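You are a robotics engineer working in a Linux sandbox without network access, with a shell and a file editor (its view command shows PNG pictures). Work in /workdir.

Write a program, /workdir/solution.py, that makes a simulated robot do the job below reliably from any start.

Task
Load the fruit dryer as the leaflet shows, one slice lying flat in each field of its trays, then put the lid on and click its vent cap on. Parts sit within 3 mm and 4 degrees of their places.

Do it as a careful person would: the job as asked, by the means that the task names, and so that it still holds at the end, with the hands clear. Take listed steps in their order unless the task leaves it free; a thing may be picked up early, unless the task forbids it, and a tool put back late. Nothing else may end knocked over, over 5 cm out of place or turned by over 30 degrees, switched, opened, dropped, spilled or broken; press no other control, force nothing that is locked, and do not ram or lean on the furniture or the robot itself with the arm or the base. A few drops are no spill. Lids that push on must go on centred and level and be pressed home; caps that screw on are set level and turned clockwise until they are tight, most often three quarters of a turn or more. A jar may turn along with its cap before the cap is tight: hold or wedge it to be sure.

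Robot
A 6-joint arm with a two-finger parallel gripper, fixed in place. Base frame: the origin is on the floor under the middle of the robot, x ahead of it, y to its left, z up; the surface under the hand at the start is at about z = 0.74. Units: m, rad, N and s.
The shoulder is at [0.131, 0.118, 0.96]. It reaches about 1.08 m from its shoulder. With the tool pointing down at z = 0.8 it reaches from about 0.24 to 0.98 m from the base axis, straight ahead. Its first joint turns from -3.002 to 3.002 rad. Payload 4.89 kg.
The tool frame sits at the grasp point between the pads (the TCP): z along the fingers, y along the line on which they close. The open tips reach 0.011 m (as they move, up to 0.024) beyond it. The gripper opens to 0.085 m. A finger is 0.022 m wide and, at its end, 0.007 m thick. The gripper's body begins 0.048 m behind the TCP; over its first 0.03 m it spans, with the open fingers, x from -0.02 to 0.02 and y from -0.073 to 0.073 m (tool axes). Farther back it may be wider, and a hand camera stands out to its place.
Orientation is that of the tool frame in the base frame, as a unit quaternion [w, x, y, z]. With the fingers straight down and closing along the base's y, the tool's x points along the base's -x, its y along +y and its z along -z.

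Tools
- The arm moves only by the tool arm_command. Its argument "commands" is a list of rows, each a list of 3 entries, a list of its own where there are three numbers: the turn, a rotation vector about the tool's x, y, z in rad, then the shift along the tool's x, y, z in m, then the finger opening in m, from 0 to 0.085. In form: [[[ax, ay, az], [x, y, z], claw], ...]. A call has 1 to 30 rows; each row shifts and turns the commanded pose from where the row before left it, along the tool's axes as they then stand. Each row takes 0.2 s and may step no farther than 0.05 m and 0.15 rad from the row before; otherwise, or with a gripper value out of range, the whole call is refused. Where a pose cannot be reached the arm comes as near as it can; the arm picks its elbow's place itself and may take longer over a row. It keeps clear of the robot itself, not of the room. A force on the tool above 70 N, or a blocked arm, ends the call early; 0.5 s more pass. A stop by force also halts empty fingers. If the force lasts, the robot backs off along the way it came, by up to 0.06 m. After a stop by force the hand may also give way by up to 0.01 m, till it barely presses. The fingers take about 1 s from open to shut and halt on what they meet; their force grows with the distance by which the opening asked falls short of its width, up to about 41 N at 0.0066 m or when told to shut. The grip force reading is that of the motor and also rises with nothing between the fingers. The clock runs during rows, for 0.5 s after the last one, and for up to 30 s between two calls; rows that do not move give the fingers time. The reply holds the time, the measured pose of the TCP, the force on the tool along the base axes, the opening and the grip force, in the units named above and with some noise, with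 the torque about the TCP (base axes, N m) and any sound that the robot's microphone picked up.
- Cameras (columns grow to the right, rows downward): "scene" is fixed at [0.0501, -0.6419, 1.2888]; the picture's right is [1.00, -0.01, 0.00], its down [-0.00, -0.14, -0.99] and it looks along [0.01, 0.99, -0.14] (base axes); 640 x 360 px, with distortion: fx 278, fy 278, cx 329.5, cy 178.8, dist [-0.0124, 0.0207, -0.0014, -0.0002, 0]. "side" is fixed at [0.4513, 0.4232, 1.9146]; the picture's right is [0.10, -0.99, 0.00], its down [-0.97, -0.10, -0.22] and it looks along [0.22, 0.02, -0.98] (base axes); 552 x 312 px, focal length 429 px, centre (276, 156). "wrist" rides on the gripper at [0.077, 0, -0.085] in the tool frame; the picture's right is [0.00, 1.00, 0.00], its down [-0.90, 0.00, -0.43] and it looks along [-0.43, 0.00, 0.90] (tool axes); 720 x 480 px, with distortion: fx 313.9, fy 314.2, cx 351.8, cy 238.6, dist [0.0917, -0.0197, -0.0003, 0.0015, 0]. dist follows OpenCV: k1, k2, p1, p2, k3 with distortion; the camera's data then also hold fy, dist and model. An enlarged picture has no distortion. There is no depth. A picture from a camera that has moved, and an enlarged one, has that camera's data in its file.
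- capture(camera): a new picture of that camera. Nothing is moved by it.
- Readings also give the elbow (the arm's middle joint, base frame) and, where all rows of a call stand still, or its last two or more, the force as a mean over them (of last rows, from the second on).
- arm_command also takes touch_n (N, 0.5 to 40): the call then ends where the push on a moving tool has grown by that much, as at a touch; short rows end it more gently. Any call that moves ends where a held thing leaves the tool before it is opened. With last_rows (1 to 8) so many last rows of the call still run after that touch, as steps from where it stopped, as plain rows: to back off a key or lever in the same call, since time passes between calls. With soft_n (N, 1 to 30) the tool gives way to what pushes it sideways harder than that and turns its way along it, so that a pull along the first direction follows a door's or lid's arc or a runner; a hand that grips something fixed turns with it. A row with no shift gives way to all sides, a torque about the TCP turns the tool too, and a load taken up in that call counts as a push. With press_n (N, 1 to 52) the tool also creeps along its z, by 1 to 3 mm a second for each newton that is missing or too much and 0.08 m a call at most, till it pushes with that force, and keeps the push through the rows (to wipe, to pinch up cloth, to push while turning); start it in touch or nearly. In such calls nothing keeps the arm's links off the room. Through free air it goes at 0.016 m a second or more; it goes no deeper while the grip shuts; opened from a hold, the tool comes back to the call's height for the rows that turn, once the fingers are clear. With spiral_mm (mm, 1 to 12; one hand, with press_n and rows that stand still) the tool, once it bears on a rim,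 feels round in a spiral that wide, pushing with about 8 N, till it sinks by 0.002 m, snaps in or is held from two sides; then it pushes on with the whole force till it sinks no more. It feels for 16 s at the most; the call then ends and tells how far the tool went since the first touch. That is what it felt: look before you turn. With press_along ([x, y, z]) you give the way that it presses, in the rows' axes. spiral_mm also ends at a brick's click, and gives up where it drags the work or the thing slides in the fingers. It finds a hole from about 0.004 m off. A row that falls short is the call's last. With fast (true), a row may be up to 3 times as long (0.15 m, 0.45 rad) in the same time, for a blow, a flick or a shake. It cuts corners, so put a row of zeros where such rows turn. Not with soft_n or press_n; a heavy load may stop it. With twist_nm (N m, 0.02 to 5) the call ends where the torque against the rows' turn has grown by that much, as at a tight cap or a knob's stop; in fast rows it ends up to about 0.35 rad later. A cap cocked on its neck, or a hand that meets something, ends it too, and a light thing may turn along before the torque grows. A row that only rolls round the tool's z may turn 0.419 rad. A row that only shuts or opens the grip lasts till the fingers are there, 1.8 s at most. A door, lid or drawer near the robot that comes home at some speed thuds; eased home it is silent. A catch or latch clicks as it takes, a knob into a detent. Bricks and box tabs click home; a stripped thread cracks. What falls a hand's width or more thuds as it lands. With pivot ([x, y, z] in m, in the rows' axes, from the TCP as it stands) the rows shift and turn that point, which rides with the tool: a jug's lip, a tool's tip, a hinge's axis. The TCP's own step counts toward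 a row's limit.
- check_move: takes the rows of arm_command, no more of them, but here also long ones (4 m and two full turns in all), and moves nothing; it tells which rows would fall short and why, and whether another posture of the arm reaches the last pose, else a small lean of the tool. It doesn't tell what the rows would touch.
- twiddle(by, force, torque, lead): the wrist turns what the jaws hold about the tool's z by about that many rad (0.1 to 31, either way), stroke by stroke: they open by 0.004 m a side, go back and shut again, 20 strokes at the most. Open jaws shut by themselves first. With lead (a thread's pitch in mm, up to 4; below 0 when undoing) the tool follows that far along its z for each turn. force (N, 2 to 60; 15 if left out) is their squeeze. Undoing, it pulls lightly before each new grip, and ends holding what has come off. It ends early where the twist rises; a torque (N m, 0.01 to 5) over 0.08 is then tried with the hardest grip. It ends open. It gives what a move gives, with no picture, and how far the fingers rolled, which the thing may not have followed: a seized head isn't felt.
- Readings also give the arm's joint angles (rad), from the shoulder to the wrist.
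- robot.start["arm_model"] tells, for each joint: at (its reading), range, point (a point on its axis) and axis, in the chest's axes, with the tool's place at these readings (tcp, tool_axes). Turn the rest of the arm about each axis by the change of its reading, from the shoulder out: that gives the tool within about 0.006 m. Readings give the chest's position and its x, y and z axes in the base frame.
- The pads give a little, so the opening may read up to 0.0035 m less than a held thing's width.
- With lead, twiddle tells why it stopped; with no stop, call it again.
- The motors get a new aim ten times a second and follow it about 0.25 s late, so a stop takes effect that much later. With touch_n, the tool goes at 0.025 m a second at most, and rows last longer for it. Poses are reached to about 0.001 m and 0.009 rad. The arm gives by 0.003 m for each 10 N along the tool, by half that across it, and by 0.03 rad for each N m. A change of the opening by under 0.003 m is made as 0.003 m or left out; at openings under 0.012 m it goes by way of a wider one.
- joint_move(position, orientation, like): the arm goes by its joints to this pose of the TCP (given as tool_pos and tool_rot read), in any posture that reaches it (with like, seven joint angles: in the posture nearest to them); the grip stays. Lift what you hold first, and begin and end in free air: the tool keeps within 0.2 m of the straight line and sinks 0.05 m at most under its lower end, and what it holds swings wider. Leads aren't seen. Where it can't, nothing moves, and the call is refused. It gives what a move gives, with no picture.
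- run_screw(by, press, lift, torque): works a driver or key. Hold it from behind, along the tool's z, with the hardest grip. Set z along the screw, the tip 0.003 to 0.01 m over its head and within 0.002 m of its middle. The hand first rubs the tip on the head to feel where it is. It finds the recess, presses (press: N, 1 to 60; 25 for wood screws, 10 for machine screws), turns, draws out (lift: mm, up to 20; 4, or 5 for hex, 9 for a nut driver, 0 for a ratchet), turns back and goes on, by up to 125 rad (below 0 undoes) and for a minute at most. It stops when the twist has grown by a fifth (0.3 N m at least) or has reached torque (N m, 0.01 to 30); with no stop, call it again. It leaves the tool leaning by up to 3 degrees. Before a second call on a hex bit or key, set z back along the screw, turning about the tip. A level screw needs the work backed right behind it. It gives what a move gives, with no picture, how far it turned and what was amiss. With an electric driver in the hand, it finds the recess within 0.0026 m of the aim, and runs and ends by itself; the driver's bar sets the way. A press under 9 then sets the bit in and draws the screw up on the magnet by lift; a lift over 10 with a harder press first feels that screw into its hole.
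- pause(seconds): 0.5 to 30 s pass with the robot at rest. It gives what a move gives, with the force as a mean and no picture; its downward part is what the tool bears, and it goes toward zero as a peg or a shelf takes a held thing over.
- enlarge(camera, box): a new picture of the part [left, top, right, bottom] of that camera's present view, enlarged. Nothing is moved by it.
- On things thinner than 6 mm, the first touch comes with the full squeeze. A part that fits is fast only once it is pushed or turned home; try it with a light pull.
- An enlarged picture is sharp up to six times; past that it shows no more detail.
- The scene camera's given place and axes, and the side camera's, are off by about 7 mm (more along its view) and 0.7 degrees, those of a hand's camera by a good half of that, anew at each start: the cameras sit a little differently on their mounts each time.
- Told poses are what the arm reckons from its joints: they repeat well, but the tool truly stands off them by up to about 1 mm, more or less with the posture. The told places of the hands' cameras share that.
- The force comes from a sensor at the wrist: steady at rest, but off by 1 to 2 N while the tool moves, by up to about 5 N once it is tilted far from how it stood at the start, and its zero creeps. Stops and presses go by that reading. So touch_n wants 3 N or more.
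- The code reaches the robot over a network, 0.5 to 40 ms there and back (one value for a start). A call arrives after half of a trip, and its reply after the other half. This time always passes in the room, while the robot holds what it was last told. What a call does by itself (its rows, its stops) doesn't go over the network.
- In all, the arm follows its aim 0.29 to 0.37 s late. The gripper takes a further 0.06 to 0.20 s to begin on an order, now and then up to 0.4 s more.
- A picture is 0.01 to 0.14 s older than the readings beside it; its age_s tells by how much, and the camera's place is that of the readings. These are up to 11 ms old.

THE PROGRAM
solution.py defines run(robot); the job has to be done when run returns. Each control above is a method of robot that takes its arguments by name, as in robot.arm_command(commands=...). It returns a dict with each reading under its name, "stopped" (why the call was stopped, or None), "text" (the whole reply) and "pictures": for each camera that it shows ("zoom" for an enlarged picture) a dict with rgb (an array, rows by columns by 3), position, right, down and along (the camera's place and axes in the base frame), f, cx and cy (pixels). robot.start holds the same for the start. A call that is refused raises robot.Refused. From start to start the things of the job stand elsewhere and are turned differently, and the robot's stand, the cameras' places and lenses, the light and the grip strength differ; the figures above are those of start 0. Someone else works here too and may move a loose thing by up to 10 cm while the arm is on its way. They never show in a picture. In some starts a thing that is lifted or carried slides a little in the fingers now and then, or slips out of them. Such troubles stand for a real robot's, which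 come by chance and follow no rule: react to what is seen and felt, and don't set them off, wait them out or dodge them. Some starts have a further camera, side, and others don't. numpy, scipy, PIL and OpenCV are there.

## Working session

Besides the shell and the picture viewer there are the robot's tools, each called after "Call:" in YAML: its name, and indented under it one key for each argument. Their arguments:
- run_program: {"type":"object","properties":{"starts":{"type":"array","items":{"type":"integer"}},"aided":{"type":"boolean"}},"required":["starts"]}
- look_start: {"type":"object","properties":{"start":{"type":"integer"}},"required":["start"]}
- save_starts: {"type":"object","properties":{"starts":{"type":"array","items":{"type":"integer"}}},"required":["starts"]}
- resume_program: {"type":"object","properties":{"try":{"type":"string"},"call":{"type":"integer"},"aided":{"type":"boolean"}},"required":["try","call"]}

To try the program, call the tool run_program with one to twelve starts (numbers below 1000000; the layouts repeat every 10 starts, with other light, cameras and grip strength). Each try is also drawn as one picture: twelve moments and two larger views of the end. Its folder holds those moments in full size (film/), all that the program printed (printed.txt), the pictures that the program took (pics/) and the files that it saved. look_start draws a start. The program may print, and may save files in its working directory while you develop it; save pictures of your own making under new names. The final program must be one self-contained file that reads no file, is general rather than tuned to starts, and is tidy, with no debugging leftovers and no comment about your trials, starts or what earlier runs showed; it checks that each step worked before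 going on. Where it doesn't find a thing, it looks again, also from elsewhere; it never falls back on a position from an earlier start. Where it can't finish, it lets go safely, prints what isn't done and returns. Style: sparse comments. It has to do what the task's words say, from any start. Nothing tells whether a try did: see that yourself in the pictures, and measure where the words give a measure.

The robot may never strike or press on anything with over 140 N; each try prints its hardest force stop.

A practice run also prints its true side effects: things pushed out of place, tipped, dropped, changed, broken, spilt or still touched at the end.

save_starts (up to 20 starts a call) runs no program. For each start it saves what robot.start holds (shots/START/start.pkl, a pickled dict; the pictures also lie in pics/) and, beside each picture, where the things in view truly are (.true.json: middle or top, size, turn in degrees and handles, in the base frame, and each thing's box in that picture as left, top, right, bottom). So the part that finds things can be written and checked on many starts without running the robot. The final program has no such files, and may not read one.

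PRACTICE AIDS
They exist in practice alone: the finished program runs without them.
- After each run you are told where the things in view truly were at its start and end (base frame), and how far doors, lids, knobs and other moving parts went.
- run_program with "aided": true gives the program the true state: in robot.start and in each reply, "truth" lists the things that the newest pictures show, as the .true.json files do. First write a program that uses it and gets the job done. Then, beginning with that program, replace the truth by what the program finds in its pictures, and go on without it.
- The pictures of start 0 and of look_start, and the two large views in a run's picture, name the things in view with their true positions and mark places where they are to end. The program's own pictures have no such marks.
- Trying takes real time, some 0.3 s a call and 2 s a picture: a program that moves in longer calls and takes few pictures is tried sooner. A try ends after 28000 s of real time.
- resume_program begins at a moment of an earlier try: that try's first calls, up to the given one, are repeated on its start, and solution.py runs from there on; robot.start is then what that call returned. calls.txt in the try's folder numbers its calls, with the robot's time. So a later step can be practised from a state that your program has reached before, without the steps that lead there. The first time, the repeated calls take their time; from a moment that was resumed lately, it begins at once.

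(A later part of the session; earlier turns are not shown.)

View /workdir/v/a.png

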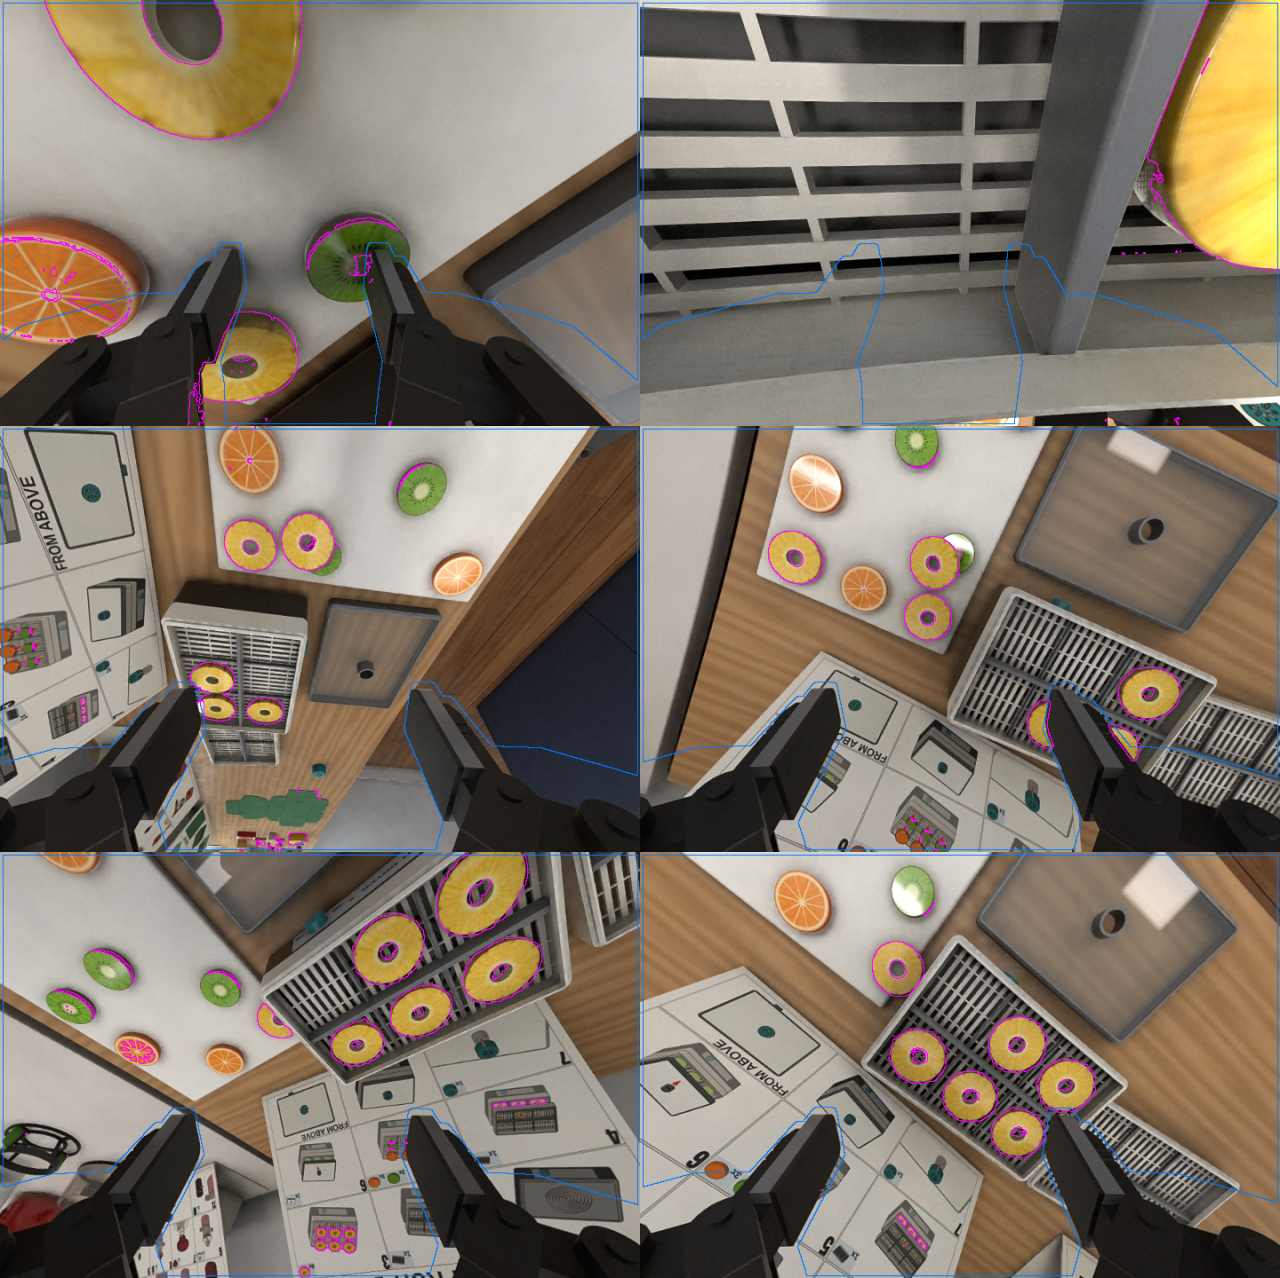

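```bash
cd /workdir && wc -l src/*.py && cat src/a_geo.py src/b_vis.py
```

```text
  217 src/a_geo.py
  333 src/b_vis.py
  110 src/c_arm.py
   59 src/d_things.py
  119 src/e_hunt.py
  242 src/f_bench.py
  519 src/g_job.py
 1599 total
"""Loads the fruit dryer as its leaflet shows, by the hand camera and by touch.

A part's frame lies in the middle of its underside, x along its long side.
The dryer's y points away from its knob. Poses are 4 x 4 matrices.
"""
from collections import namedtuple
from copy import copy
from itertools import groupby, product

import cv2
import numpy as np
from scipy.ndimage import gaussian_filter1d
from scipy.spatial.transform import Rotation

HALF_LENGTH, HALF_WIDTH = 0.118, 0.082
BASE_HEIGHT, TRAY_PITCH, LIP = 0.058, 0.028, 0.005
FLOOR, RIB_TOP, SPINE_TOP = 0.009, 0.014, 0.026
RIB_AT, SLAT_PITCH, SPINE_WIDTH, WALL_WIDTH = 0.037, 0.00925, 0.005, 0.007
FRAME_TOP, GLASS_TOP, NECK_TOP, NECK_RADIUS, NECK_BORE = 0.016, 0.018, 0.036, 0.014, 0.011
CAP_RADIUS, CAP_HEIGHT = 0.019, 0.020
SLICE_HEIGHT = 0.010
SLICE_RADIUS = {'pineapple': 0.029, 'orange': 0.028, 'kiwi': 0.023}

BACK_ROW = [(x, 0.039) for x in (-0.074, 0.0, 0.074)]
FRONT_ROW = [(x, -0.039) for x in (-0.074, 0.0, 0.074)]
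LEAFLET = [
    dict.fromkeys(BACK_ROW + FRONT_ROW, 'pineapple'),
    {**dict.fromkeys(BACK_ROW, 'orange'), **dict.fromkeys(FRONT_ROW, 'kiwi')},
]

OPEN = 0.085
UP = np.array([0.0, 0.0, 1.0])


class Mishap(Exception):
    """A step went wrong; it may be tried again after a new look."""


# ---------------------------------------------------------------- geometry

def frame(position, rotation=np.eye(3)):
    pose = np.eye(4)
    pose[:3, :3], pose[:3, 3] = rotation, position
    return pose


def turn(vector):
    return cv2.Rodrigues(np.asarray(vector, float))[0]


def turn_vector(rotation):
    return Rotation.from_matrix(rotation).as_rotvec()


def level(position, yaw=0.0):
    return frame(position, turn(yaw * UP))


def carry(pose, points):
    return np.asarray(points) @ pose[:3, :3].T + pose[:3, 3]


def carry_all(poses, points):
    return np.einsum('nij,mj->nmi', poses[:, :3, :3], points, optimize=True) + poses[:, None, :3, 3]


def shifted(pose, shift):
    return frame(pose[:3, 3] + shift, pose[:3, :3])


def altered(pose, change):
    return frame(pose[:3, 3] + change[:3], turn(change[3:6]) @ pose[:3, :3])


def change_to(goal, pose):
    return np.r_[goal[:3, 3] - pose[:3, 3], turn_vector(goal[:3, :3] @ pose[:3, :3].T)]


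def raised(pose, height):
    return shifted(pose, height * UP)


def at_height(pose, z):
    return raised(pose, z - pose[2, 3])


def heading(angle):
    return np.array([np.cos(angle), np.sin(angle), 0.0])


def wrap(angle, period=2 * np.pi):
    return (angle + period / 2) % period - period / 2


def yaw_of(pose):
    return np.arctan2(pose[1, 0], pose[0, 0])


def bearing_of(pose):
    return np.arctan2(pose[1, 3], pose[0, 3])


def tilt_of(pose):
    return np.arccos(np.clip(pose[2, 2], -1, 1))


def apart(a, b):
    return np.hypot(*(a[:2, 3] - b[:2, 3]))


def alike(pose, other):
    """Of the two ways to read a half-turn symmetric part, the one nearer to other."""
    return pose if pose[:3, 0] @ other[:3, 0] >= 0 else pose @ level((0, 0, 0), np.pi)


def rings(radii, heights, count=24):
    return np.array([r * heading(a) + z * UP for z in heights for r in radii
                     for a in np.arange(count) * 2 * np.pi / count])


def pointing(yaw, lean=0.0):
    """Fingers down, the camera looking along yaw, the tips leaning that way too."""
    return turn(yaw * UP) @ turn([0, -lean, 0]) @ np.diag([-1.0, 1.0, -1.0])


def tip_length(width):
    return np.interp(width, [0.007, 0.025, 0.0464, 0.0585, 0.0665, 0.085],
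                     [0.0235, 0.0232, 0.021, 0.0189, 0.0168, 0.0102])


def hand_hulls(width):
    """Convex pieces of the fingers and the palm, in the tool frame."""
    inner, tip = width / 2, tip_length(width)
    pieces = [
        [(0.011, inner, inner + 0.0065, tip), (0.011, inner, inner + 0.0065, tip - 0.038)],
        [(0.0075, inner, inner + 0.012, tip - 0.004), (0.0075, inner, inner + 0.014, tip - 0.036)],
        [(0.019, inner - 0.001, inner + 0.016, tip - 0.038),
         (0.019, inner - 0.004, inner + 0.037, tip - 0.048),
         (0.019, 0.008, 0.066 + inner / 6, -0.075)],
        [(0.030, 0.0, 0.036, -0.066), (0.038, 0.0, 0.066, -0.1)],
    ]
    return [np.array([(sx * x, side * y, z) for x, near, far, z in piece
                      for y in (near, far) for sx in (-1, 1)])
            for piece in pieces for side in (-1, 1)]


def hand_points(width):
    camera = np.array(list(product((0.05, 0.105), (-0.025, 0.025), (-0.065, -0.12))))
    points = []
    for hull in hand_hulls(width) + [camera]:
        first, second = np.triu_indices(len(hull))
        points += [hull[first] + share * (hull[second] - hull[first]) for share in (0, 1 / 3, 2 / 3)]
    return np.unique(np.vstack(points).round(4), axis=0)


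Block = namedtuple('Block', 'pose half_x half_y height corner', defaults=[0.0])


def clearance(points, blocks):
    """The least distance from the points to the blocks; negative inside one."""
    least = np.inf
    for block in blocks:
        local = carry(np.linalg.inv(block.pose), points)
        out = np.abs(local[:, :2]) - (block.half_x, block.half_y) + block.corner
        beside = np.hypot(*np.maximum(out, 0).T) + np.minimum(out.max(1), 0) - block.corner
        least = min(least, np.maximum(beside, local[:, 2] - block.height).min())
    return least


def part_block(pose, height):
    return Block(pose, HALF_LENGTH, HALF_WIDTH, height, 0.008)


def round_block(pose, radius, height):
    return Block(pose, radius, radius, height, radius)


def tray_blocks(pose):
    rim, wall = TRAY_PITCH + LIP, WALL_WIDTH / 2
    blocks = [part_block(pose, FLOOR), Block(pose, HALF_LENGTH, SPINE_WIDTH / 2, SPINE_TOP)]
    for side in (-1, 1):
        blocks += [Block(pose @ level((side * (HALF_LENGTH - wall), 0, 0)), wall, HALF_WIDTH, rim),
                   Block(pose @ level((0, side * (HALF_WIDTH - wall), 0)), HALF_LENGTH, wall, rim),
                   Block(pose @ level((side * RIB_AT, 0, 0)), 0.0015, HALF_WIDTH, RIB_TOP)]
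    return blocks


def top_of(block):
    return block.pose[2, 3] + block.height


class Relief:
    """A map of the heights of the table and of the blocks on it, each widened by a margin."""

    CELL, CELLS = 0.002, 1500

    def __init__(self, table, blocks, margin=0.0):
        self.map = np.full((self.CELLS, self.CELLS), table, np.float32)
        ways = rings([1.0], [0.0], 32) @ turn(0.1 * UP)
        for block in sorted(blocks, key=top_of):
            corners = np.sign(ways) * (block.half_x - block.corner, block.half_y - block.corner, 0)
            rim = carry(block.pose, corners + (block.corner + margin) * ways)
            cv2.fillConvexPoly(self.map, self.cells(rim), float(top_of(block)))

    def cells(self, points):
        return np.clip(points[..., :2] / self.CELL + self.CELLS / 2 + 0.5, 0, self.CELLS - 1).astype(np.int32)

    def depth(self, points):
        """How far the points lie under the surface."""
        cells = self.cells(points)
        return self.map[cells[..., 1], cells[..., 0]] - points[..., 2]

    def hides(self, points, eye):
        sight = (eye - points) / np.maximum(eye[2] - points[..., 2:], 0.1)
        return np.any([self.depth(points + rise * sight) > 0 for rise in (0.012, 0.03, 0.06)], axis=0)


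# ---------------------------------------------------------------- the parts' edges

# An edge's cue is how the Lab colour changes across it, outward; ANY takes any change.
LIGHTER, DARKER, ANY = (1, 0, 0), (-1, 0, 0), (0, 0, 0)
ALWAYS, FACING, AVERTED = (-9, 9), (0.1, 9), (-9, 0.1)


def edges(points, normals, z, cue, slant=ALWAYS, reach=1.0):
    """Rows of point, normal, cue, the slants of view that show it, and its search limit."""
    return np.array([[*point, z, *normal, 0, *cue, *slant, reach]
                     for point, normal in zip(points, normals)], float)


def bar(axis, at, side, half, z, cue, step=0.005, **options):
    along = np.linspace(-half, half, int(2 * half / step) + 1)
    order = slice(None, None, -1 if axis else 1)
    return edges([(at, t)[order] for t in along], [(side, 0)[order]] * len(along), z, cue, **options)


def outline(inset, z, cue, **options):
    half = (HALF_LENGTH - inset, HALF_WIDTH - inset)
    return np.vstack([bar(axis, side * half[axis], side, half[1 - axis] - 0.009, z, cue, 0.003, **options)
                      for axis in (0, 1) for side in (-1, 1)])


def circle(radius, z, cue, count=60, **options):
    normals = np.array([heading(a)[:2] for a in np.arange(count) * 2 * np.pi / count])
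    return edges(radius * normals, normals, z, cue, **options)


GRILLE = np.vstack([circle(r, BASE_HEIGHT, ANY) for r in np.arange(0.008, 0.056, 0.002)])
BASE = np.vstack(
    [outline(0.010, BASE_HEIGHT, DARKER, slant=(-9, 0.45)),
     outline(0.007, BASE_HEIGHT + LIP, DARKER, slant=(0.75, 9))]
    + [circle(r + step, BASE_HEIGHT + 0.0005, cue, 40, reach=0.0035)
       for r in (0.028, 0.044, 0.052) for step, cue in ((0, DARKER), (0.004, LIGHTER))])
TRAY_RIM = np.vstack([outline(WALL_WIDTH, TRAY_PITCH + LIP, LIGHTER),
                      outline(0, TRAY_PITCH, DARKER, slant=(-0.9, 0.03))])
TRAY = np.vstack(
    [TRAY_RIM, outline(0, 0, DARKER, slant=(0.03, 9), reach=0.02)]
    + [bar(0, k * SLAT_PITCH + side * 0.0023, side, 0.06, FLOOR, DARKER, 0.017, slant=(-9, 0.2), reach=0.02)
       for k in range(-11, 12) if abs(k) != 4 for side in (-1, 1)]
    + [bar(1, side * SPINE_WIDTH / 2, side, 0.1, SPINE_TOP, ANY, slant=AVERTED, reach=0.003) for side in (-1, 1)])
RIB_FEET = np.vstack([bar(0, x, 1, 0.06, FLOOR, ANY)[:, :3] for x in (-RIB_AT, RIB_AT)])
LID_FRAME = np.vstack([outline(0, FRAME_TOP, (0, 0.3, 1)), outline(0.005, FRAME_TOP, (0, -0.3, -1))])
NECK = np.vstack([circle(NECK_BORE, NECK_TOP, LIGHTER, 90, slant=AVERTED),
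                  circle(NECK_BORE, NECK_TOP, ANY, 45, slant=FACING, reach=0.02),
                  circle(NECK_RADIUS, NECK_TOP, ANY, 45, slant=AVERTED, reach=0.003)])
LID = np.vstack([NECK, outline(0, FRAME_TOP, ANY, slant=(-9, 0.03)), outline(0, 0, ANY, slant=(0.03, 9)),
                 outline(0.005, FRAME_TOP, ANY, slant=(-0.1, 9), reach=0.02),
                 outline(0.003, 0, ANY, slant=(-9, -0.2), reach=0.02)])
CAP = np.vstack([circle(CAP_RADIUS, CAP_HEIGHT, (0, 1, 0.3), slant=(-9, 0)),
                 circle(CAP_RADIUS, 0, (0, 1, 0.3), slant=(0, 9))])
SLICE_OUTLINES = {fruit: circle(SLICE_RADIUS[fruit], SLICE_HEIGHT, cue) for fruit, cue in
                  (('pineapple', (0, 0, -1)), ('orange', (0, -0.7, -0.7)), ('kiwi', (0, 0.7, -0.7)))}
SLICES = {
    'pineapple': np.vstack([circle(0.0287, SLICE_HEIGHT, (0, 0, -1), slant=AVERTED),
                            circle(0.009, SLICE_HEIGHT, (0.9, 0, 0.4), 36),
                            circle(0.0283, 0, (0, 0, -1), slant=(0.42, 9), reach=0.02)]),
    'orange': np.vstack([circle(0.0233, SLICE_HEIGHT, (0.6, -0.6, -0.5)),
                         circle(0.0263, SLICE_HEIGHT, (-0.8, 0.6, 0), reach=0.02)]),
    'kiwi': np.vstack([circle(0.0224, SLICE_HEIGHT, (0, 1, 0)),
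                       circle(0.007, SLICE_HEIGHT, (-0.8, -0.6, 0), 24, reach=0.02)]),
}
# The least and the greatest hue, and the least richness, of a tint.
COLOURS = {'orange': (30, 73, 0.55), 'pineapple': (63, 93, 0.3), 'kiwi': (93, 135, 0.3), 'cap': (140, 220, 0.35)}

# How far a pose may be from its guess: x, y, z, then turns about them.
LYING = np.array([0.02, 0.02, 0.0003, 0.002, 0.002, 0.2])
LOOSE = np.array([0.02, 0.02, 0.02, 0.2, 0.2, 0.2])


# ---------------------------------------------------------------- vision

def tool_pose(reply):
    w, x, y, z = reply['tool_rot']
    return frame(reply['tool_pos'], Rotation.from_quat([x, y, z, w]).as_matrix())


def camera_pose(picture):
    axes = np.column_stack([picture[name] for name in ('right', 'down', 'along')])
    return frame(picture['position'], Rotation.from_matrix(axes).as_matrix())


class View:
    """One picture of the hand camera."""

    def __init__(self, reply, mount, balance):
        picture = reply['pictures']['wrist']
        self.tool, self.told = tool_pose(reply), camera_pose(picture)
        self.pose = self.told @ mount
        self.focal = np.array([picture['f'], picture.get('fy', picture['f'])])
        self.centre = np.array([picture['cx'], picture['cy']])
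        self.dist = picture.get('dist', np.zeros(5))
        rgb = picture['rgb'].astype(np.float32) * np.float32(balance)
        self.clear = np.zeros(rgb.shape[:2], np.uint8)
        self.clear[3:-3, 3:-3] = 1
        for hull in hand_hulls(reply['width']):
            self.hide(carry(self.tool, hull))
        self.rgb = rgb * np.float32(0.6 / max(np.percentile(rgb[self.clear > 0].mean(1), 85), 1))
        self.lab = cv2.cvtColor(np.clip(self.rgb, 0, 1), cv2.COLOR_RGB2Lab)
        smooth = cv2.GaussianBlur(self.lab, (0, 0), 0.8)
        self.slopes = [cv2.Sobel(smooth, cv2.CV_32F, dx, 1 - dx, scale=1 / 8) for dx in (1, 0)]

    def project(self, points, pose=None):
        pose = self.pose if pose is None else pose
        local = (points - pose[:3, 3]) @ pose[:3, :3]
        x, y = np.moveaxis(local[..., :2] / np.maximum(local[..., 2:], 1e-3), -1, 0)
        k1, k2, p1, p2, k3 = self.dist
        r2 = np.minimum(x * x + y * y, 2.5)
        gain = 1 + r2 * (k1 + r2 * (k2 + r2 * k3))
        bent = np.stack([x * gain + 2 * p1 * x * y + p2 * (r2 + 2 * x * x),
                         y * gain + 2 * p2 * x * y + p1 * (r2 + 2 * y * y)], -1)
        return np.clip(bent * self.focal + self.centre, -5000, 5000)

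    def coloured(self, kind):
        """Where the picture has the colour of a fruit or of the cap."""
        red, yellow = np.moveaxis(tint(cv2.GaussianBlur(self.rgb, (0, 0), 1)), -1, 0)
        least, most, richness = COLOURS[kind]
        hue = np.degrees(np.arctan2(yellow, red)) % 360
        return (hue > least) & (hue < most) & (np.hypot(red, yellow) > richness)

    def without_fruit(self):
        flesh = np.any([self.coloured(fruit) for fruit in SLICES], axis=0).astype(np.uint8)
        flesh = cv2.morphologyEx(flesh, cv2.MORPH_OPEN, np.ones((7, 7)))
        view = copy(self)
        view.clear = self.clear * (1 - cv2.dilate(flesh, np.ones((7, 7))))
        return view

    def hide(self, points):
        first, second = np.triu_indices(len(points))
        pixels = self.project((points[first] + points[second]) / 2)
        hull = cv2.convexHull(pixels.round().astype(np.int32))
        cv2.fillConvexPoly(self.clear, hull, 0)
        cv2.polylines(self.clear, [hull], True, 0, 5)

    @staticmethod
    def sample(image, pixels):
        grid = pixels.astype(np.float32)
        if not grid.size:
            return np.zeros(grid.shape[:-1] + image.shape[2:], image.dtype)
        if grid.ndim == 2:
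            return cv2.remap(image, grid[None], None, cv2.INTER_LINEAR)[0]
        return cv2.remap(image, grid, None, cv2.INTER_LINEAR)

    def shows(self, points):
        return self.sample(self.clear, self.project(np.atleast_2d(points))) > 0

    def colour(self, points):
        """The colours at those of the points that are in view."""
        return self.sample(self.rgb, self.project(points))[self.shows(points)]

    def strips(self, model, pose, reach, count):
        """The strength of an edge along a short line across each visible edge point."""
        model = model[model[:, 11] >= reach]
        points, normals, axis = carry(pose, model[:, :3]), model[:, 3:6] @ pose[:3, :3].T, pose[:3, 2]
        eye = self.pose[:3, 3] - points
        slant = (eye * normals).sum(1) / np.maximum(eye @ axis, 1e-3)
        seen = (slant >= model[:, 9]) & (slant < model[:, 10]) & self.shows(points)
        model, points, normals = model[seen], points[seen], normals[seen]
        pixels = self.project(points)
        along = self.project(points + 1e-3 * np.cross(axis, normals)) - pixels
        along /= np.linalg.norm(along, axis=1, keepdims=True) + 1e-9
        across = along[:, ::-1] * (1, -1)
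        scale = ((self.project(points + 1e-3 * normals) - pixels) * across).sum(1) * 1e3
        across *= np.sign(scale)[:, None]
        step = np.maximum(np.abs(scale) * reach, 2) / (count // 2)
        grid = pixels[:, None] + np.outer(step, np.arange(count) - count // 2)[..., None] * across[:, None]
        slope = sum(self.sample(image, grid + shift * along[:, None]) * across[:, None, i:i + 1]
                    for i, image in enumerate(self.slopes) for shift in (-1.5, 0, 1.5)) / 3
        cue = model[:, None, 6:9]
        strength = np.where(cue.any(2), (slope * cue).sum(2), np.linalg.norm(slope, axis=2))
        return Trace(model, pixels, across), step, strength * self.sample(self.clear, grid)

    def trace(self, model, pose, reach):
        """The edge points found within reach, and the plain ones looked for."""
        line, step, strength = self.strips(model, pose, reach, 21)
        middle = strength[:, 1:-1]
        peak = (middle >= strength[:, :-2]) & (middle > strength[:, 2:]) & (middle > 0.6)
        rank = peak * np.sqrt(np.abs(middle)) * (1 - 0.5 * np.linspace(-0.9, 0.9, 19) ** 2)
        found = np.flatnonzero(rank.any(1))
        best = rank[found].argmax(1) + 1
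        before, top, after = (strength[found, best + k] for k in (-1, 0, 1))
        offset = step[found] * (best - 10 + (before - after) / (2 * (before - 2 * top + after)))
        pixels = line.pixels[found] + offset[:, None] * line.across[found]
        return Trace(line.model[found], pixels, line.across[found]), line.model[line.model[:, 11] == 1]

    def misfit(self, trace, pose, camera=None):
        return ((self.project(carry(pose, trace.model[:, :3]), camera) - trace.pixels) * trace.across).sum(1)

    def plan(self, z, around, span, cell):
        """The picture laid on the plane at height z, and where it shows that plane."""
        steps = np.arange(-int(span / cell) * 2, int(span / cell) * 2) * cell / 2 + cell / 4
        x, y = np.meshgrid(around[0] + steps, around[1] + steps, indexing='ij')
        pixels = self.project(np.dstack([x, y, np.full_like(x, z)]))
        lab, clear = (cv2.resize(self.sample(image, pixels), None, fx=0.5, fy=0.5, interpolation=cv2.INTER_AREA)
                      for image in (self.lab, self.clear))
        return lab, cv2.erode(clear, np.ones((5, 5))), np.array(around[:2]) + steps[0] + cell / 4

    def scan(self, model, z, yaws=(0.0,), around=None, within=0.4, count=4):
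        """Level poses at height z where the model's edges fit best, with their scores."""
        cell, top = 0.002, np.median(model[:, 2])
        if around is None:
            around = self.pose[:3, 3] + self.pose[:3, 2] * 0.6 * (self.pose[2, 3] - z)
        half = int(np.hypot(*model[:, :2].T).max() / cell) + 2
        lab, clear, origin = self.plan(z + top, around, within + half * cell, cell)
        lab = cv2.GaussianBlur(lab, (0, 0), 0.6)
        dx, dy = (cv2.Sobel(lab, cv2.CV_32F, 1 - i, i, scale=1 / 8) for i in (1, 0))
        cue = model[0, 6:9]
        if cue.any():
            first, second = (d @ np.float32(cue) for d in (dx, dy))
            size = np.hypot(first, second) + 1.0
        else:
            first, second = (dx * dx - dy * dy).sum(2), 2 * (dx * dy).sum(2)
            size = (dx * dx + dy * dy).sum(2) + 1.0
        fields = [field * clear / size for field in (first, second)]
        best, best_yaw = np.full(clear.shape, -1.0), np.zeros(clear.shape)
        for yaw in yaws:
            cells = tuple((carry(level((0, 0, 0), yaw), model[:, :3])[:, :2] / cell + half).round().astype(int).T)
            angle = (np.arctan2(model[:, 4], model[:, 3]) + yaw) * (1 if cue.any() else 2)
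            sign = np.sign(model[:, 6:9] @ cue) if cue.any() else 1
            score = 0
            for field, part in zip(fields, (np.cos(angle), np.sin(angle))):
                kernel = np.zeros((2 * half + 1,) * 2, np.float32)
                np.add.at(kernel, cells, sign * part / len(model))
                score = score + cv2.filter2D(field, -1, kernel, borderType=cv2.BORDER_CONSTANT)
            best_yaw[score > best] = yaw
            best = np.maximum(best, score)
        best[:half] = best[-half:] = best[:, :half] = best[:, -half:] = -1
        places = []
        for _ in range(count):
            row, column = np.unravel_index(best.argmax(), best.shape)
            place = (*(origin + cell * np.array([row, column])), z)
            places.append((best[row, column], level(place, best_yaw[row, column])))
            cv2.circle(best, (int(column), int(row)), half // 2, -1, -1)
        return places


Trace = namedtuple('Trace', 'model pixels across')
Fit = namedtuple('Fit', 'pose support spread')


def slopes_of(function, values):
    errors = function(values)
    steps = 1e-6 * np.eye(len(values))
    return errors, np.column_stack([(function(values + step) - errors) / 1e-6 for step in steps])


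def search(view, model, guess, leeway, reach):
    """The best of many poses within reach of the guess, by rounds of drawing and picking."""
    line, step, strength = view.strips(model, guess, reach, 61)
    if len(step) < 8:
        return guess
    _, slopes = slopes_of(lambda change: view.misfit(line, altered(guess, change)) / step, np.zeros(6))
    spread = np.minimum(leeway, 18 / (np.abs(slopes).max(0) + 1e-9))
    worth = np.pad(np.maximum(strength, 0) / (np.abs(strength) + 1.5), ((0, 0), (1, 1)))
    random, best = np.random.default_rng(0), np.zeros((1, 6))
    for blur, scatter in ((2.5, 1.0), (2.0, 0.4), (1.5, 0.2), (1.0, 0.1), (0.7, 0.05)):
        draws = best[random.integers(len(best), size=1200)] + scatter * spread * random.normal(size=(1200, 6))
        draws = np.vstack([best, draws])
        cells = np.clip(draws @ slopes.T + 31.5, 0, 62).astype(int)
        score = gaussian_filter1d(worth, blur)[np.arange(len(step)), cells].mean(1)
        best = draws[np.argsort(0.002 * ((draws / leeway) ** 2).sum(1) - score)[:30]]
    return altered(guess, best[0])


def solve(misfit, values, leeway, softnesses):
    """Least squares in pixels that heeds errors less the more they exceed the softness."""
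    for softness in softnesses:
        errors, slopes = slopes_of(misfit, values)
        weighted = slopes.T * min(4.0, 200 / len(errors)) / (1 + (errors / softness) ** 2)
        information = weighted @ slopes + np.diag(leeway ** -2.0)
        values = values - np.linalg.solve(information, weighted @ errors + values / leeway ** 2)
    return values, np.linalg.inv(information)


def fit(view, model, guess, leeway, reach=0.006):
    """The pose near the guess that lays the model's edges on those in the view."""
    change = change_to(search(view, model, guess, leeway, reach) if reach > 0.003 else guess, guess)
    for reach in (0.003, 0.002, 0.0012):
        trace, sought = view.trace(model, altered(guess, change), reach)
        if min(len(trace.model), len(sought)) < 8:
            return Fit(guess, 0.0, np.inf)
        change, variance = solve(lambda values: view.misfit(trace, altered(guess, values)), change, leeway,
                                 np.maximum(reach * np.array([600, 400, 250, 250]), 0.6))
    pose = altered(guess, change)
    distance = np.linalg.norm(carry(pose, trace.model[:, :3]) - view.pose[:3, 3], axis=1)
    close = np.abs(view.misfit(trace, pose)) < np.maximum(1, 0.0006 * view.focal[0] / distance)
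    met = trace.model[close & (trace.model[:, 11] == 1)]
    met, sought = ((rows[:, 3:5] @ [(1, -1, 0, 0), (0, 0, 1, -1)] > 0.7).sum(0) for rows in (met, sought))
    weakest = min(met[sought >= 8] / sought[sought >= 8], default=0)
    return Fit(pose, (2 * met.sum() / sought.sum() + weakest) / 3, np.sqrt(np.linalg.eigvalsh(variance[:2, :2]).max()))


def tint(colours):
    """Logarithms of red over green and of green over blue."""
    return -np.diff(np.log(np.maximum(colours, 0) + 0.02), axis=-1)


def teal(colours):
    """The share of the colours that are those of the knob and the cap."""
    red, yellow = tint(colours).T
    return ((red < -0.35) & (np.abs(yellow) < 0.3)).sum() / max(len(colours), 30)


def slatted(view, pose):
    """The share of a tray's floor where the slats are lighter than the gaps beside them."""
    slats = np.array([(k * SLAT_PITCH, side * y, FLOOR) for k in range(-10, 11) if abs(k) != 4
                      for y in np.linspace(0.02, 0.06, 5) for side in (-1, 1)])
    slat, left, right = (view.sample(view.lab, view.project(carry(pose, slats + (shift, 0, 0))))[:, 0]
                         for shift in (0, SLAT_PITCH / 2, -SLAT_PITCH / 2))
    shown = view.shows(carry(pose, slats))
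    return (shown & (slat > np.maximum(left, right) + 2)).sum() / max(shown.sum(), 150)


def roughness(view, pose):
    """How fast the lightness typically changes within a part's outline."""
    points = carry(pose, list(product(np.linspace(-0.095, 0.095, 24), np.linspace(-0.06, 0.06, 16), [0.008])))
    pixels = view.project(points[view.shows(points)])
    return np.median(np.r_[np.hypot(*(view.sample(image, pixels)[:, 0] for image in view.slopes)), 9])


def has_flesh(view, fruit, pose):
    """Whether the colour there, leaving out glare, is that of the fruit."""
    tints = tint(view.colour(carry(pose, rings((0.013, 0.016, 0.019), [SLICE_HEIGHT]))))
    if len(tints) < 30:
        return False
    richness = np.hypot(*tints.T)
    red, yellow = np.median(tints[richness >= np.median(richness)], axis=0)
    least, most, _ = COLOURS[fruit]
    return np.hypot(red, yellow) > 0.3 and least < np.degrees(np.arctan2(yellow, red)) < most
```

```bash
cd /workdir && cat src/c_arm.py src/d_things.py src/e_hunt.py
```

```text
# ---------------------------------------------------------------- the arm

FIRST_JOINT = np.array([0.06, 0.0, 0.0])
SIDE_STEP, ARM_LENGTH, WRIST_LINK, HAND_LENGTH = 0.1333, 0.805, 0.0997, 0.2422
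ROLL_LIMIT = 2.98
TOUCH = 4.0


class Arm:
    """Straight moves of the tool, with the latest readings."""

    def __init__(self, robot):
        self.robot, self.reply = robot, robot.start
        self.aim, self.opening = self.pose, min(self.width, OPEN)
        self.shoulder = robot.start['chest position'] + FIRST_JOINT

    @property
    def pose(self):
        return tool_pose(self.reply)

    @property
    def width(self):
        return self.reply['width']

    @property
    def felt_slip(self):
        return 'left the tool' in (self.reply['stopped'] or '')

    def posture(self, pose):
        """How far the arm has to stretch for a pose, and how far its last joint rolls."""
        wrist = pose[:3, 3] - HAND_LENGTH * pose[:3, 2] - self.shoulder
        swing = np.arctan2(wrist[1], wrist[0]) - np.arcsin(SIDE_STEP / max(np.hypot(*wrist[:2]), SIDE_STEP))
        side = heading(swing + np.pi / 2)
        link = np.cross(pose[:3, 2], side)
        link /= np.linalg.norm(link)
        stretch = np.linalg.norm(wrist - SIDE_STEP * side - WRIST_LINK * link)
        return stretch, np.arctan2(link @ pose[:3, 1], -link @ pose[:3, 0])

    def reaches(self, *poses):
        return all(0.25 < stretch < ARM_LENGTH and abs(roll) < ROLL_LIMIT
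                   for stretch, roll in map(self.posture, poses))

    def drawn_in(self, pose):
        for _ in range(30):
            if self.posture(pose)[0] > ARM_LENGTH:
                pose = shifted(pose, -0.005 * heading(bearing_of(pose)))
        return pose

    def line(self, start, goal, step):
        """The poses after the start up to the goal, rolling the way that the last joint can go."""
        roll = self.posture(goal)[1] - self.posture(start)[1]
        roll = UP * roll * (abs(roll) > 2)
        change = change_to(goal @ frame((0, 0, 0), turn(-roll)), start)
        angle = np.linalg.norm(change[3:]) + np.linalg.norm(roll)
        count = int(max(np.linalg.norm(change[:3]) / step, angle / 0.14)) + 1
        return [altered(start, change * share) @ frame((0, 0, 0), turn(roll * share))
                for share in np.arange(1, count + 1) / count]

    def move(self, *goals, step=0.045, **options):
        """Goes through the goals, by one length of step or one for each. Tells whether it got there."""
        poses = [self.aim]
        for goal, length in zip(goals, np.broadcast_to(step, len(goals))):
            poses += self.line(poses[-1], goal, length) + [goal] * int(length > 0.02)
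        steps = [np.linalg.inv(before) @ after for before, after in zip(poses, poses[1:])]
        rows = [[turn_vector(s[:3, :3]).tolist(), s[:3, 3].tolist(), float(self.opening)] for s in steps]
        for first in range(0, len(rows), 30):
            self.reply = self.robot.arm_command(commands=rows[first:first + 30], **options)
            if self.reply['stopped']:
                self.aim = self.pose
                return False
        error = change_to(self.pose, goals[-1])
        if np.linalg.norm(error * (1, 1, 1, 0.15, 0.15, 0.15)) > 0.01:
            self.aim = self.pose
            return False
        self.aim = altered(goals[-1], 0.3 * error)
        return True

    def travel(self, goal, height):
        """Up to the height, across, and down to the goal."""
        path = [self.drawn_in(at_height(pose, max(height, pose[2, 3]))) for pose in (self.aim, goal)] + [goal]
        path = [pose for before, pose in zip([self.aim] + path, path)
                if np.abs(change_to(pose, before)).max() > 1e-4]
        if path and not self.move(*path):
            raise Mishap(f'a move was cut short: {self.reply["stopped"] or "out of reach"}')

    def lower(self, goal, beyond=0.0):
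        """Down to the goal, or that far beyond it, until a touch. Tells the height left over."""
        height = self.aim[2, 3] - goal[2, 3]
        stages = [(raised(goal, rise), 0.005) for rise in (height - 0.01, 0.007) if 0.007 <= rise < height]
        goals, steps = zip(*stages, (raised(goal, -beyond), 0.0012 if beyond else 0.002))
        self.move(*goals, step=steps, touch_n=TOUCH)
        return self.pose[2, 3] - goal[2, 3]

    def lift(self, height):
        self.move(self.drawn_in(raised(self.aim, height)), step=0.01 if height < 0.05 else 0.02)

    def feel_in(self, force):
        """Presses down, circling, until what the hand holds sinks onto its seat."""
        self.reply = self.robot.arm_command(commands=[[[0, 0, 0], [0, 0, 0], float(self.opening)]] * 3,
                                            press_n=force, press_along=(-self.pose[2, :3]).tolist(), spiral_mm=4)
        self.aim = self.pose

    def grip(self, opening):
        self.opening = opening
        self.reply = self.robot.arm_command(commands=[[[0, 0, 0], [0, 0, 0], float(opening)]])
        if self.reply['stopped']:
            self.reply = self.robot.pause(seconds=1.0)
            self.aim = self.pose


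# ---------------------------------------------------------------- the loose things

# outline: edges to scan for; edges: to fit; floor and contact: the heights that the finger
# tips stay above and that the pads aim at; thickness: between the pads; play: the gap a side.
Kind = namedtuple('Kind', 'outline edges height radius floor contact thickness play')
KINDS = {
    'tray': Kind(TRAY_RIM, TRAY, TRAY_PITCH + LIP, None, FLOOR + 0.0015, 0.019, SPINE_WIDTH, 0.012),
    'lid': Kind(LID_FRAME, LID, GLASS_TOP, None, GLASS_TOP + 0.0005, 0.028, 2 * NECK_RADIUS, 0.009),
    'cap': Kind(CAP, CAP, CAP_HEIGHT, CAP_RADIUS, 0.0, 0.012, 2 * CAP_RADIUS, 0.009),
    **{fruit: Kind(SLICE_OUTLINES[fruit], SLICES[fruit], SLICE_HEIGHT, radius,
                   0.0012, 0.007, 2 * radius - 0.0028, 0.0075)
       for fruit, radius in SLICE_RADIUS.items()},
}


def blocks_of(kind, pose):
    if kind == 'tray':
        return tray_blocks(pose)
    if kind == 'lid':
        return [part_block(pose, GLASS_TOP), round_block(pose, NECK_RADIUS, NECK_TOP)]
    return [round_block(pose, KINDS[kind].radius, KINDS[kind].height)]


def body_of(kind):
    """Points on those faces of a thing that may come to bear on something."""
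    shape = KINDS[kind]
    if shape.radius:
        return np.vstack([rings([shape.radius], (0, shape.height), 16), rings([shape.radius / 2], [0], 6)])
    return np.array(list(product(np.linspace(-1, 1, 9) * (HALF_LENGTH - 0.002),
                                 np.linspace(-1, 1, 7) * (HALF_WIDTH - 0.002), [0])))


def measure(view, kind, guess, leeway, reach=0.006, squeezed=False):
    """The pose of a thing of this kind near the guess, or None if there is none."""
    if KINDS[kind].radius:
        leeway = leeway * (1, 1, 1, 1, 1, 0.001)
    if kind == 'tray':
        view = view.without_fruit()
    fits = [fit(view, KINDS[kind].edges * np.r_[1, narrowed, [1] * 10], guess, leeway, reach)
            for narrowed in ((0.99, 0.96) if squeezed else (1,))]
    found = max(fits, key=lambda each: each.support)
    if kind == 'tray' and found.support > 0.5:
        # The slats repeat, but only two of them carry a dark rib.
        poses = [found.pose @ level((k * SLAT_PITCH, 0, 0)) for k in range(-3, 4)]
        best = min(poses, key=lambda pose: np.median(np.r_[view.colour(carry(pose, RIB_FEET))[:, 0], 1]))
        other = found if best is poses[3] else fit(view, TRAY, best, leeway, 0.003)
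        if other.support > found.support - 0.03:
            found = other
    if kind == 'tray' and found.support > 0.3 and slatted(view, found.pose) > 0.85:
        return found.pose
    if found.support < 0.6 or found.spread > 0.003:
        return None
    if kind in SLICES and not (found.support > 0.68 and has_flesh(view, kind, found.pose)):
        return None
    if kind == 'cap' and teal(view.colour(carry(found.pose, rings((0.012, 0.016), [CAP_HEIGHT])))) < 0.4:
        return None
    return found.pose


class Hunt:
    """Seeks the pose of a fallen thing that best explains several views."""

    def __init__(self, views, kind, things, relief):
        self.views, self.kind, self.relief = views, kind, relief
        self.shape, self.body = KINDS[kind], body_of(kind)
        self.known = [pose for each, pose in things if each == kind]
        edges = self.shape.edges
        if kind == 'tray':
            edges = edges[edges[:, 2] != FLOOR]
        self.edges = edges[::len(edges) // (40 if self.shape.radius else 130)]
        self.random = np.random.default_rng(0)
        if self.shape.radius:
            self.skin = self.skin_of()
            self.evidence = [self.evidence_in(view) for view in views]

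    def skin_of(self):
        """Points on the coloured faces, with normals as long as their share of a face's area."""
        radius, height = self.shape.radius, self.shape.height
        face = rings(radius * np.array([0.5, 0.75, 0.92]), [0], 14)
        points = [face, face + height * UP]
        normals = [np.tile(side * UP / len(face), (len(face), 1)) for side in (-1, 1)]
        if self.kind == 'cap':
            points.append(rings([radius], height * np.array([0.1, 0.5, 0.9]), 14))
            normals.append(points[-1] * (1, 1, 0) * 2 * height / radius ** 2 / len(face))
        return np.vstack(points), np.vstack(normals)

    def evidence_in(self, view):
        """1 for the thing's colour, -1 for another, 0 where that colour is accounted for."""
        unexplained = copy(view)
        unexplained.clear = view.clear.copy()
        for pose in self.known:
            unexplained.hide(carry(pose, self.body))
        coloured = cv2.morphologyEx(view.coloured(self.kind).astype(np.uint8), cv2.MORPH_CLOSE, np.ones((5, 5)))
        return np.float32(np.where(coloured, unexplained.clear, -1.0 * view.clear))

    @staticmethod
    def pick(image, pixels):
        height, width = image.shape[:2]
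        x, y = (np.clip(pixels[..., i] + 0.5, 0, size - 1).astype(int) for i, size in enumerate((width, height)))
        return image[y, x]

    def blur(self, reach):
        """Prepares each view's edge directions, as doubled angles, at that scale."""
        self.directions = []
        for view in self.views:
            sigma = max(500 * reach, 0.8)
            lab = cv2.GaussianBlur(view.lab, (0, 0), sigma)
            dx, dy = (cv2.Sobel(lab, cv2.CV_32F, i, 1 - i, scale=sigma / 8) for i in (1, 0))
            size = (dx * dx + dy * dy).sum(2) + 1.0
            self.directions.append(((dx + 1j * dy) ** 2).sum(2) * view.clear / size)

    def marks(self, poses, index):
        """How well the edges, and the colours, of the thing in each pose agree with one view."""
        view, edges = self.views[index], self.edges
        camera = view.pose[:3, 3]
        eye = np.einsum('ni,nij->nj', camera - poses[:, :3, 3], poses[:, :3, :3])
        way = eye / np.linalg.norm(eye, axis=1, keepdims=True)
        slant = (eye @ edges[:, 3:6].T - (edges[:, :3] * edges[:, 3:6]).sum(1)) / np.maximum(eye[:, 2:], 1e-3)
        points = carry_all(poses, edges[:, :3])
        pixels = view.project(points)
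        along = view.project(carry_all(poses, edges[:, :3] + 1e-3 * np.cross(UP, edges[:, 3:6]))) - pixels
        turned = np.exp(-2j * np.arctan2(along[..., 1], along[..., 0]))
        due = (slant >= edges[:, 9]) & (slant < edges[:, 10])
        strength = -(self.pick(self.directions[index], pixels) * turned).real * ~self.relief.hides(points, camera)
        edge_mark = np.maximum(way[:, 2], 0) * (strength * due).sum(1) / (due.sum(1) + 1)
        if not self.shape.radius:
            return edge_mark, 0 * edge_mark
        points = carry_all(poses, self.skin[0])
        area = np.maximum(way @ self.skin[1].T, 0) * ~self.relief.hides(points, camera)
        return edge_mark, (area * self.pick(self.evidence[index], view.project(points))).sum(1)

    def score(self, poses):
        scores = []
        for some in np.array_split(poses, len(poses) // 2000 + 1):
            marks = np.mean([self.marks(some, index) for index in range(len(self.views))], axis=0)
            sunk = np.clip(self.relief.depth(carry_all(some, self.body)) - 0.006, 0, 0.01).mean(1)
            scores.append(marks.sum(0) - 100 * sunk)
        return np.concatenate(scores)

    def scatter(self, poses, shift, angle):
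        poses = poses.copy()
        turns = Rotation.from_rotvec(self.random.normal(size=(len(poses), 3)) * angle).as_matrix()
        poses[:, :3, :3] = turns @ poses[:, :3, :3]
        poses[:, :3, 3] += self.random.normal(size=(len(poses), 3)) * shift
        return poses

    def guesses(self, near):
        if not self.shape.radius:
            poses = self.scatter(np.tile(level(near[:3, 3], yaw_of(near)), (40000, 1, 1)), 0.05, 0.25)
            poses[:, 2, 3] += self.relief.depth(carry_all(poses, self.body)).max(1)
            return poses
        points = near[:3, 3] + self.random.uniform(-0.6, 0.6, (300000, 3))
        points[:, 2] += self.relief.depth(points) + self.random.uniform(0.005, 0.04, len(points))
        votes = sum(self.pick(cv2.blur(evidence, (9, 9)), view.project(points)).clip(-0.3, 1)
                    for view, evidence in zip(self.views, self.evidence))
        poses = np.tile(np.eye(4), (12000, 1, 1))
        poses[:, :3, :3] = Rotation.random(len(poses), random_state=0).as_matrix()
        poses[:, :3, 3] = np.repeat(points[np.argsort(-votes)[:1500]], 8, 0) - self.shape.height / 2 * poses[:, :3, 2]
        return poses

    def run(self, near):
        """The best pose that small random changes lead to, and whether it is to be believed."""
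        poses = self.guesses(near)
        for keep, reach in ((120, 0.008), (60, 0.006), (30, 0.004), (16, 0.002), (8, 0.001), (4, 0.0005)):
            self.blur(reach)
            poses = poses[np.argsort(-self.score(poses))[:keep]]
            for _ in range(4):
                count = 1800 // keep
                trials = self.scatter(np.repeat(poses, count, 0), reach / 2, reach / (self.shape.radius or 0.16))
                trials[::count] = poses
                poses = trials[self.score(trials).reshape(keep, count).argmax(1) + count * np.arange(keep)]
        scores = self.score(poses)
        pose = poses[scores.argmax()]
        if self.kind in SLICES and pose[2, 2] < 0:
            pose = pose @ frame(SLICE_HEIGHT * UP, turn((np.pi, 0, 0)))
        return pose, scores.max() > 0.25
```

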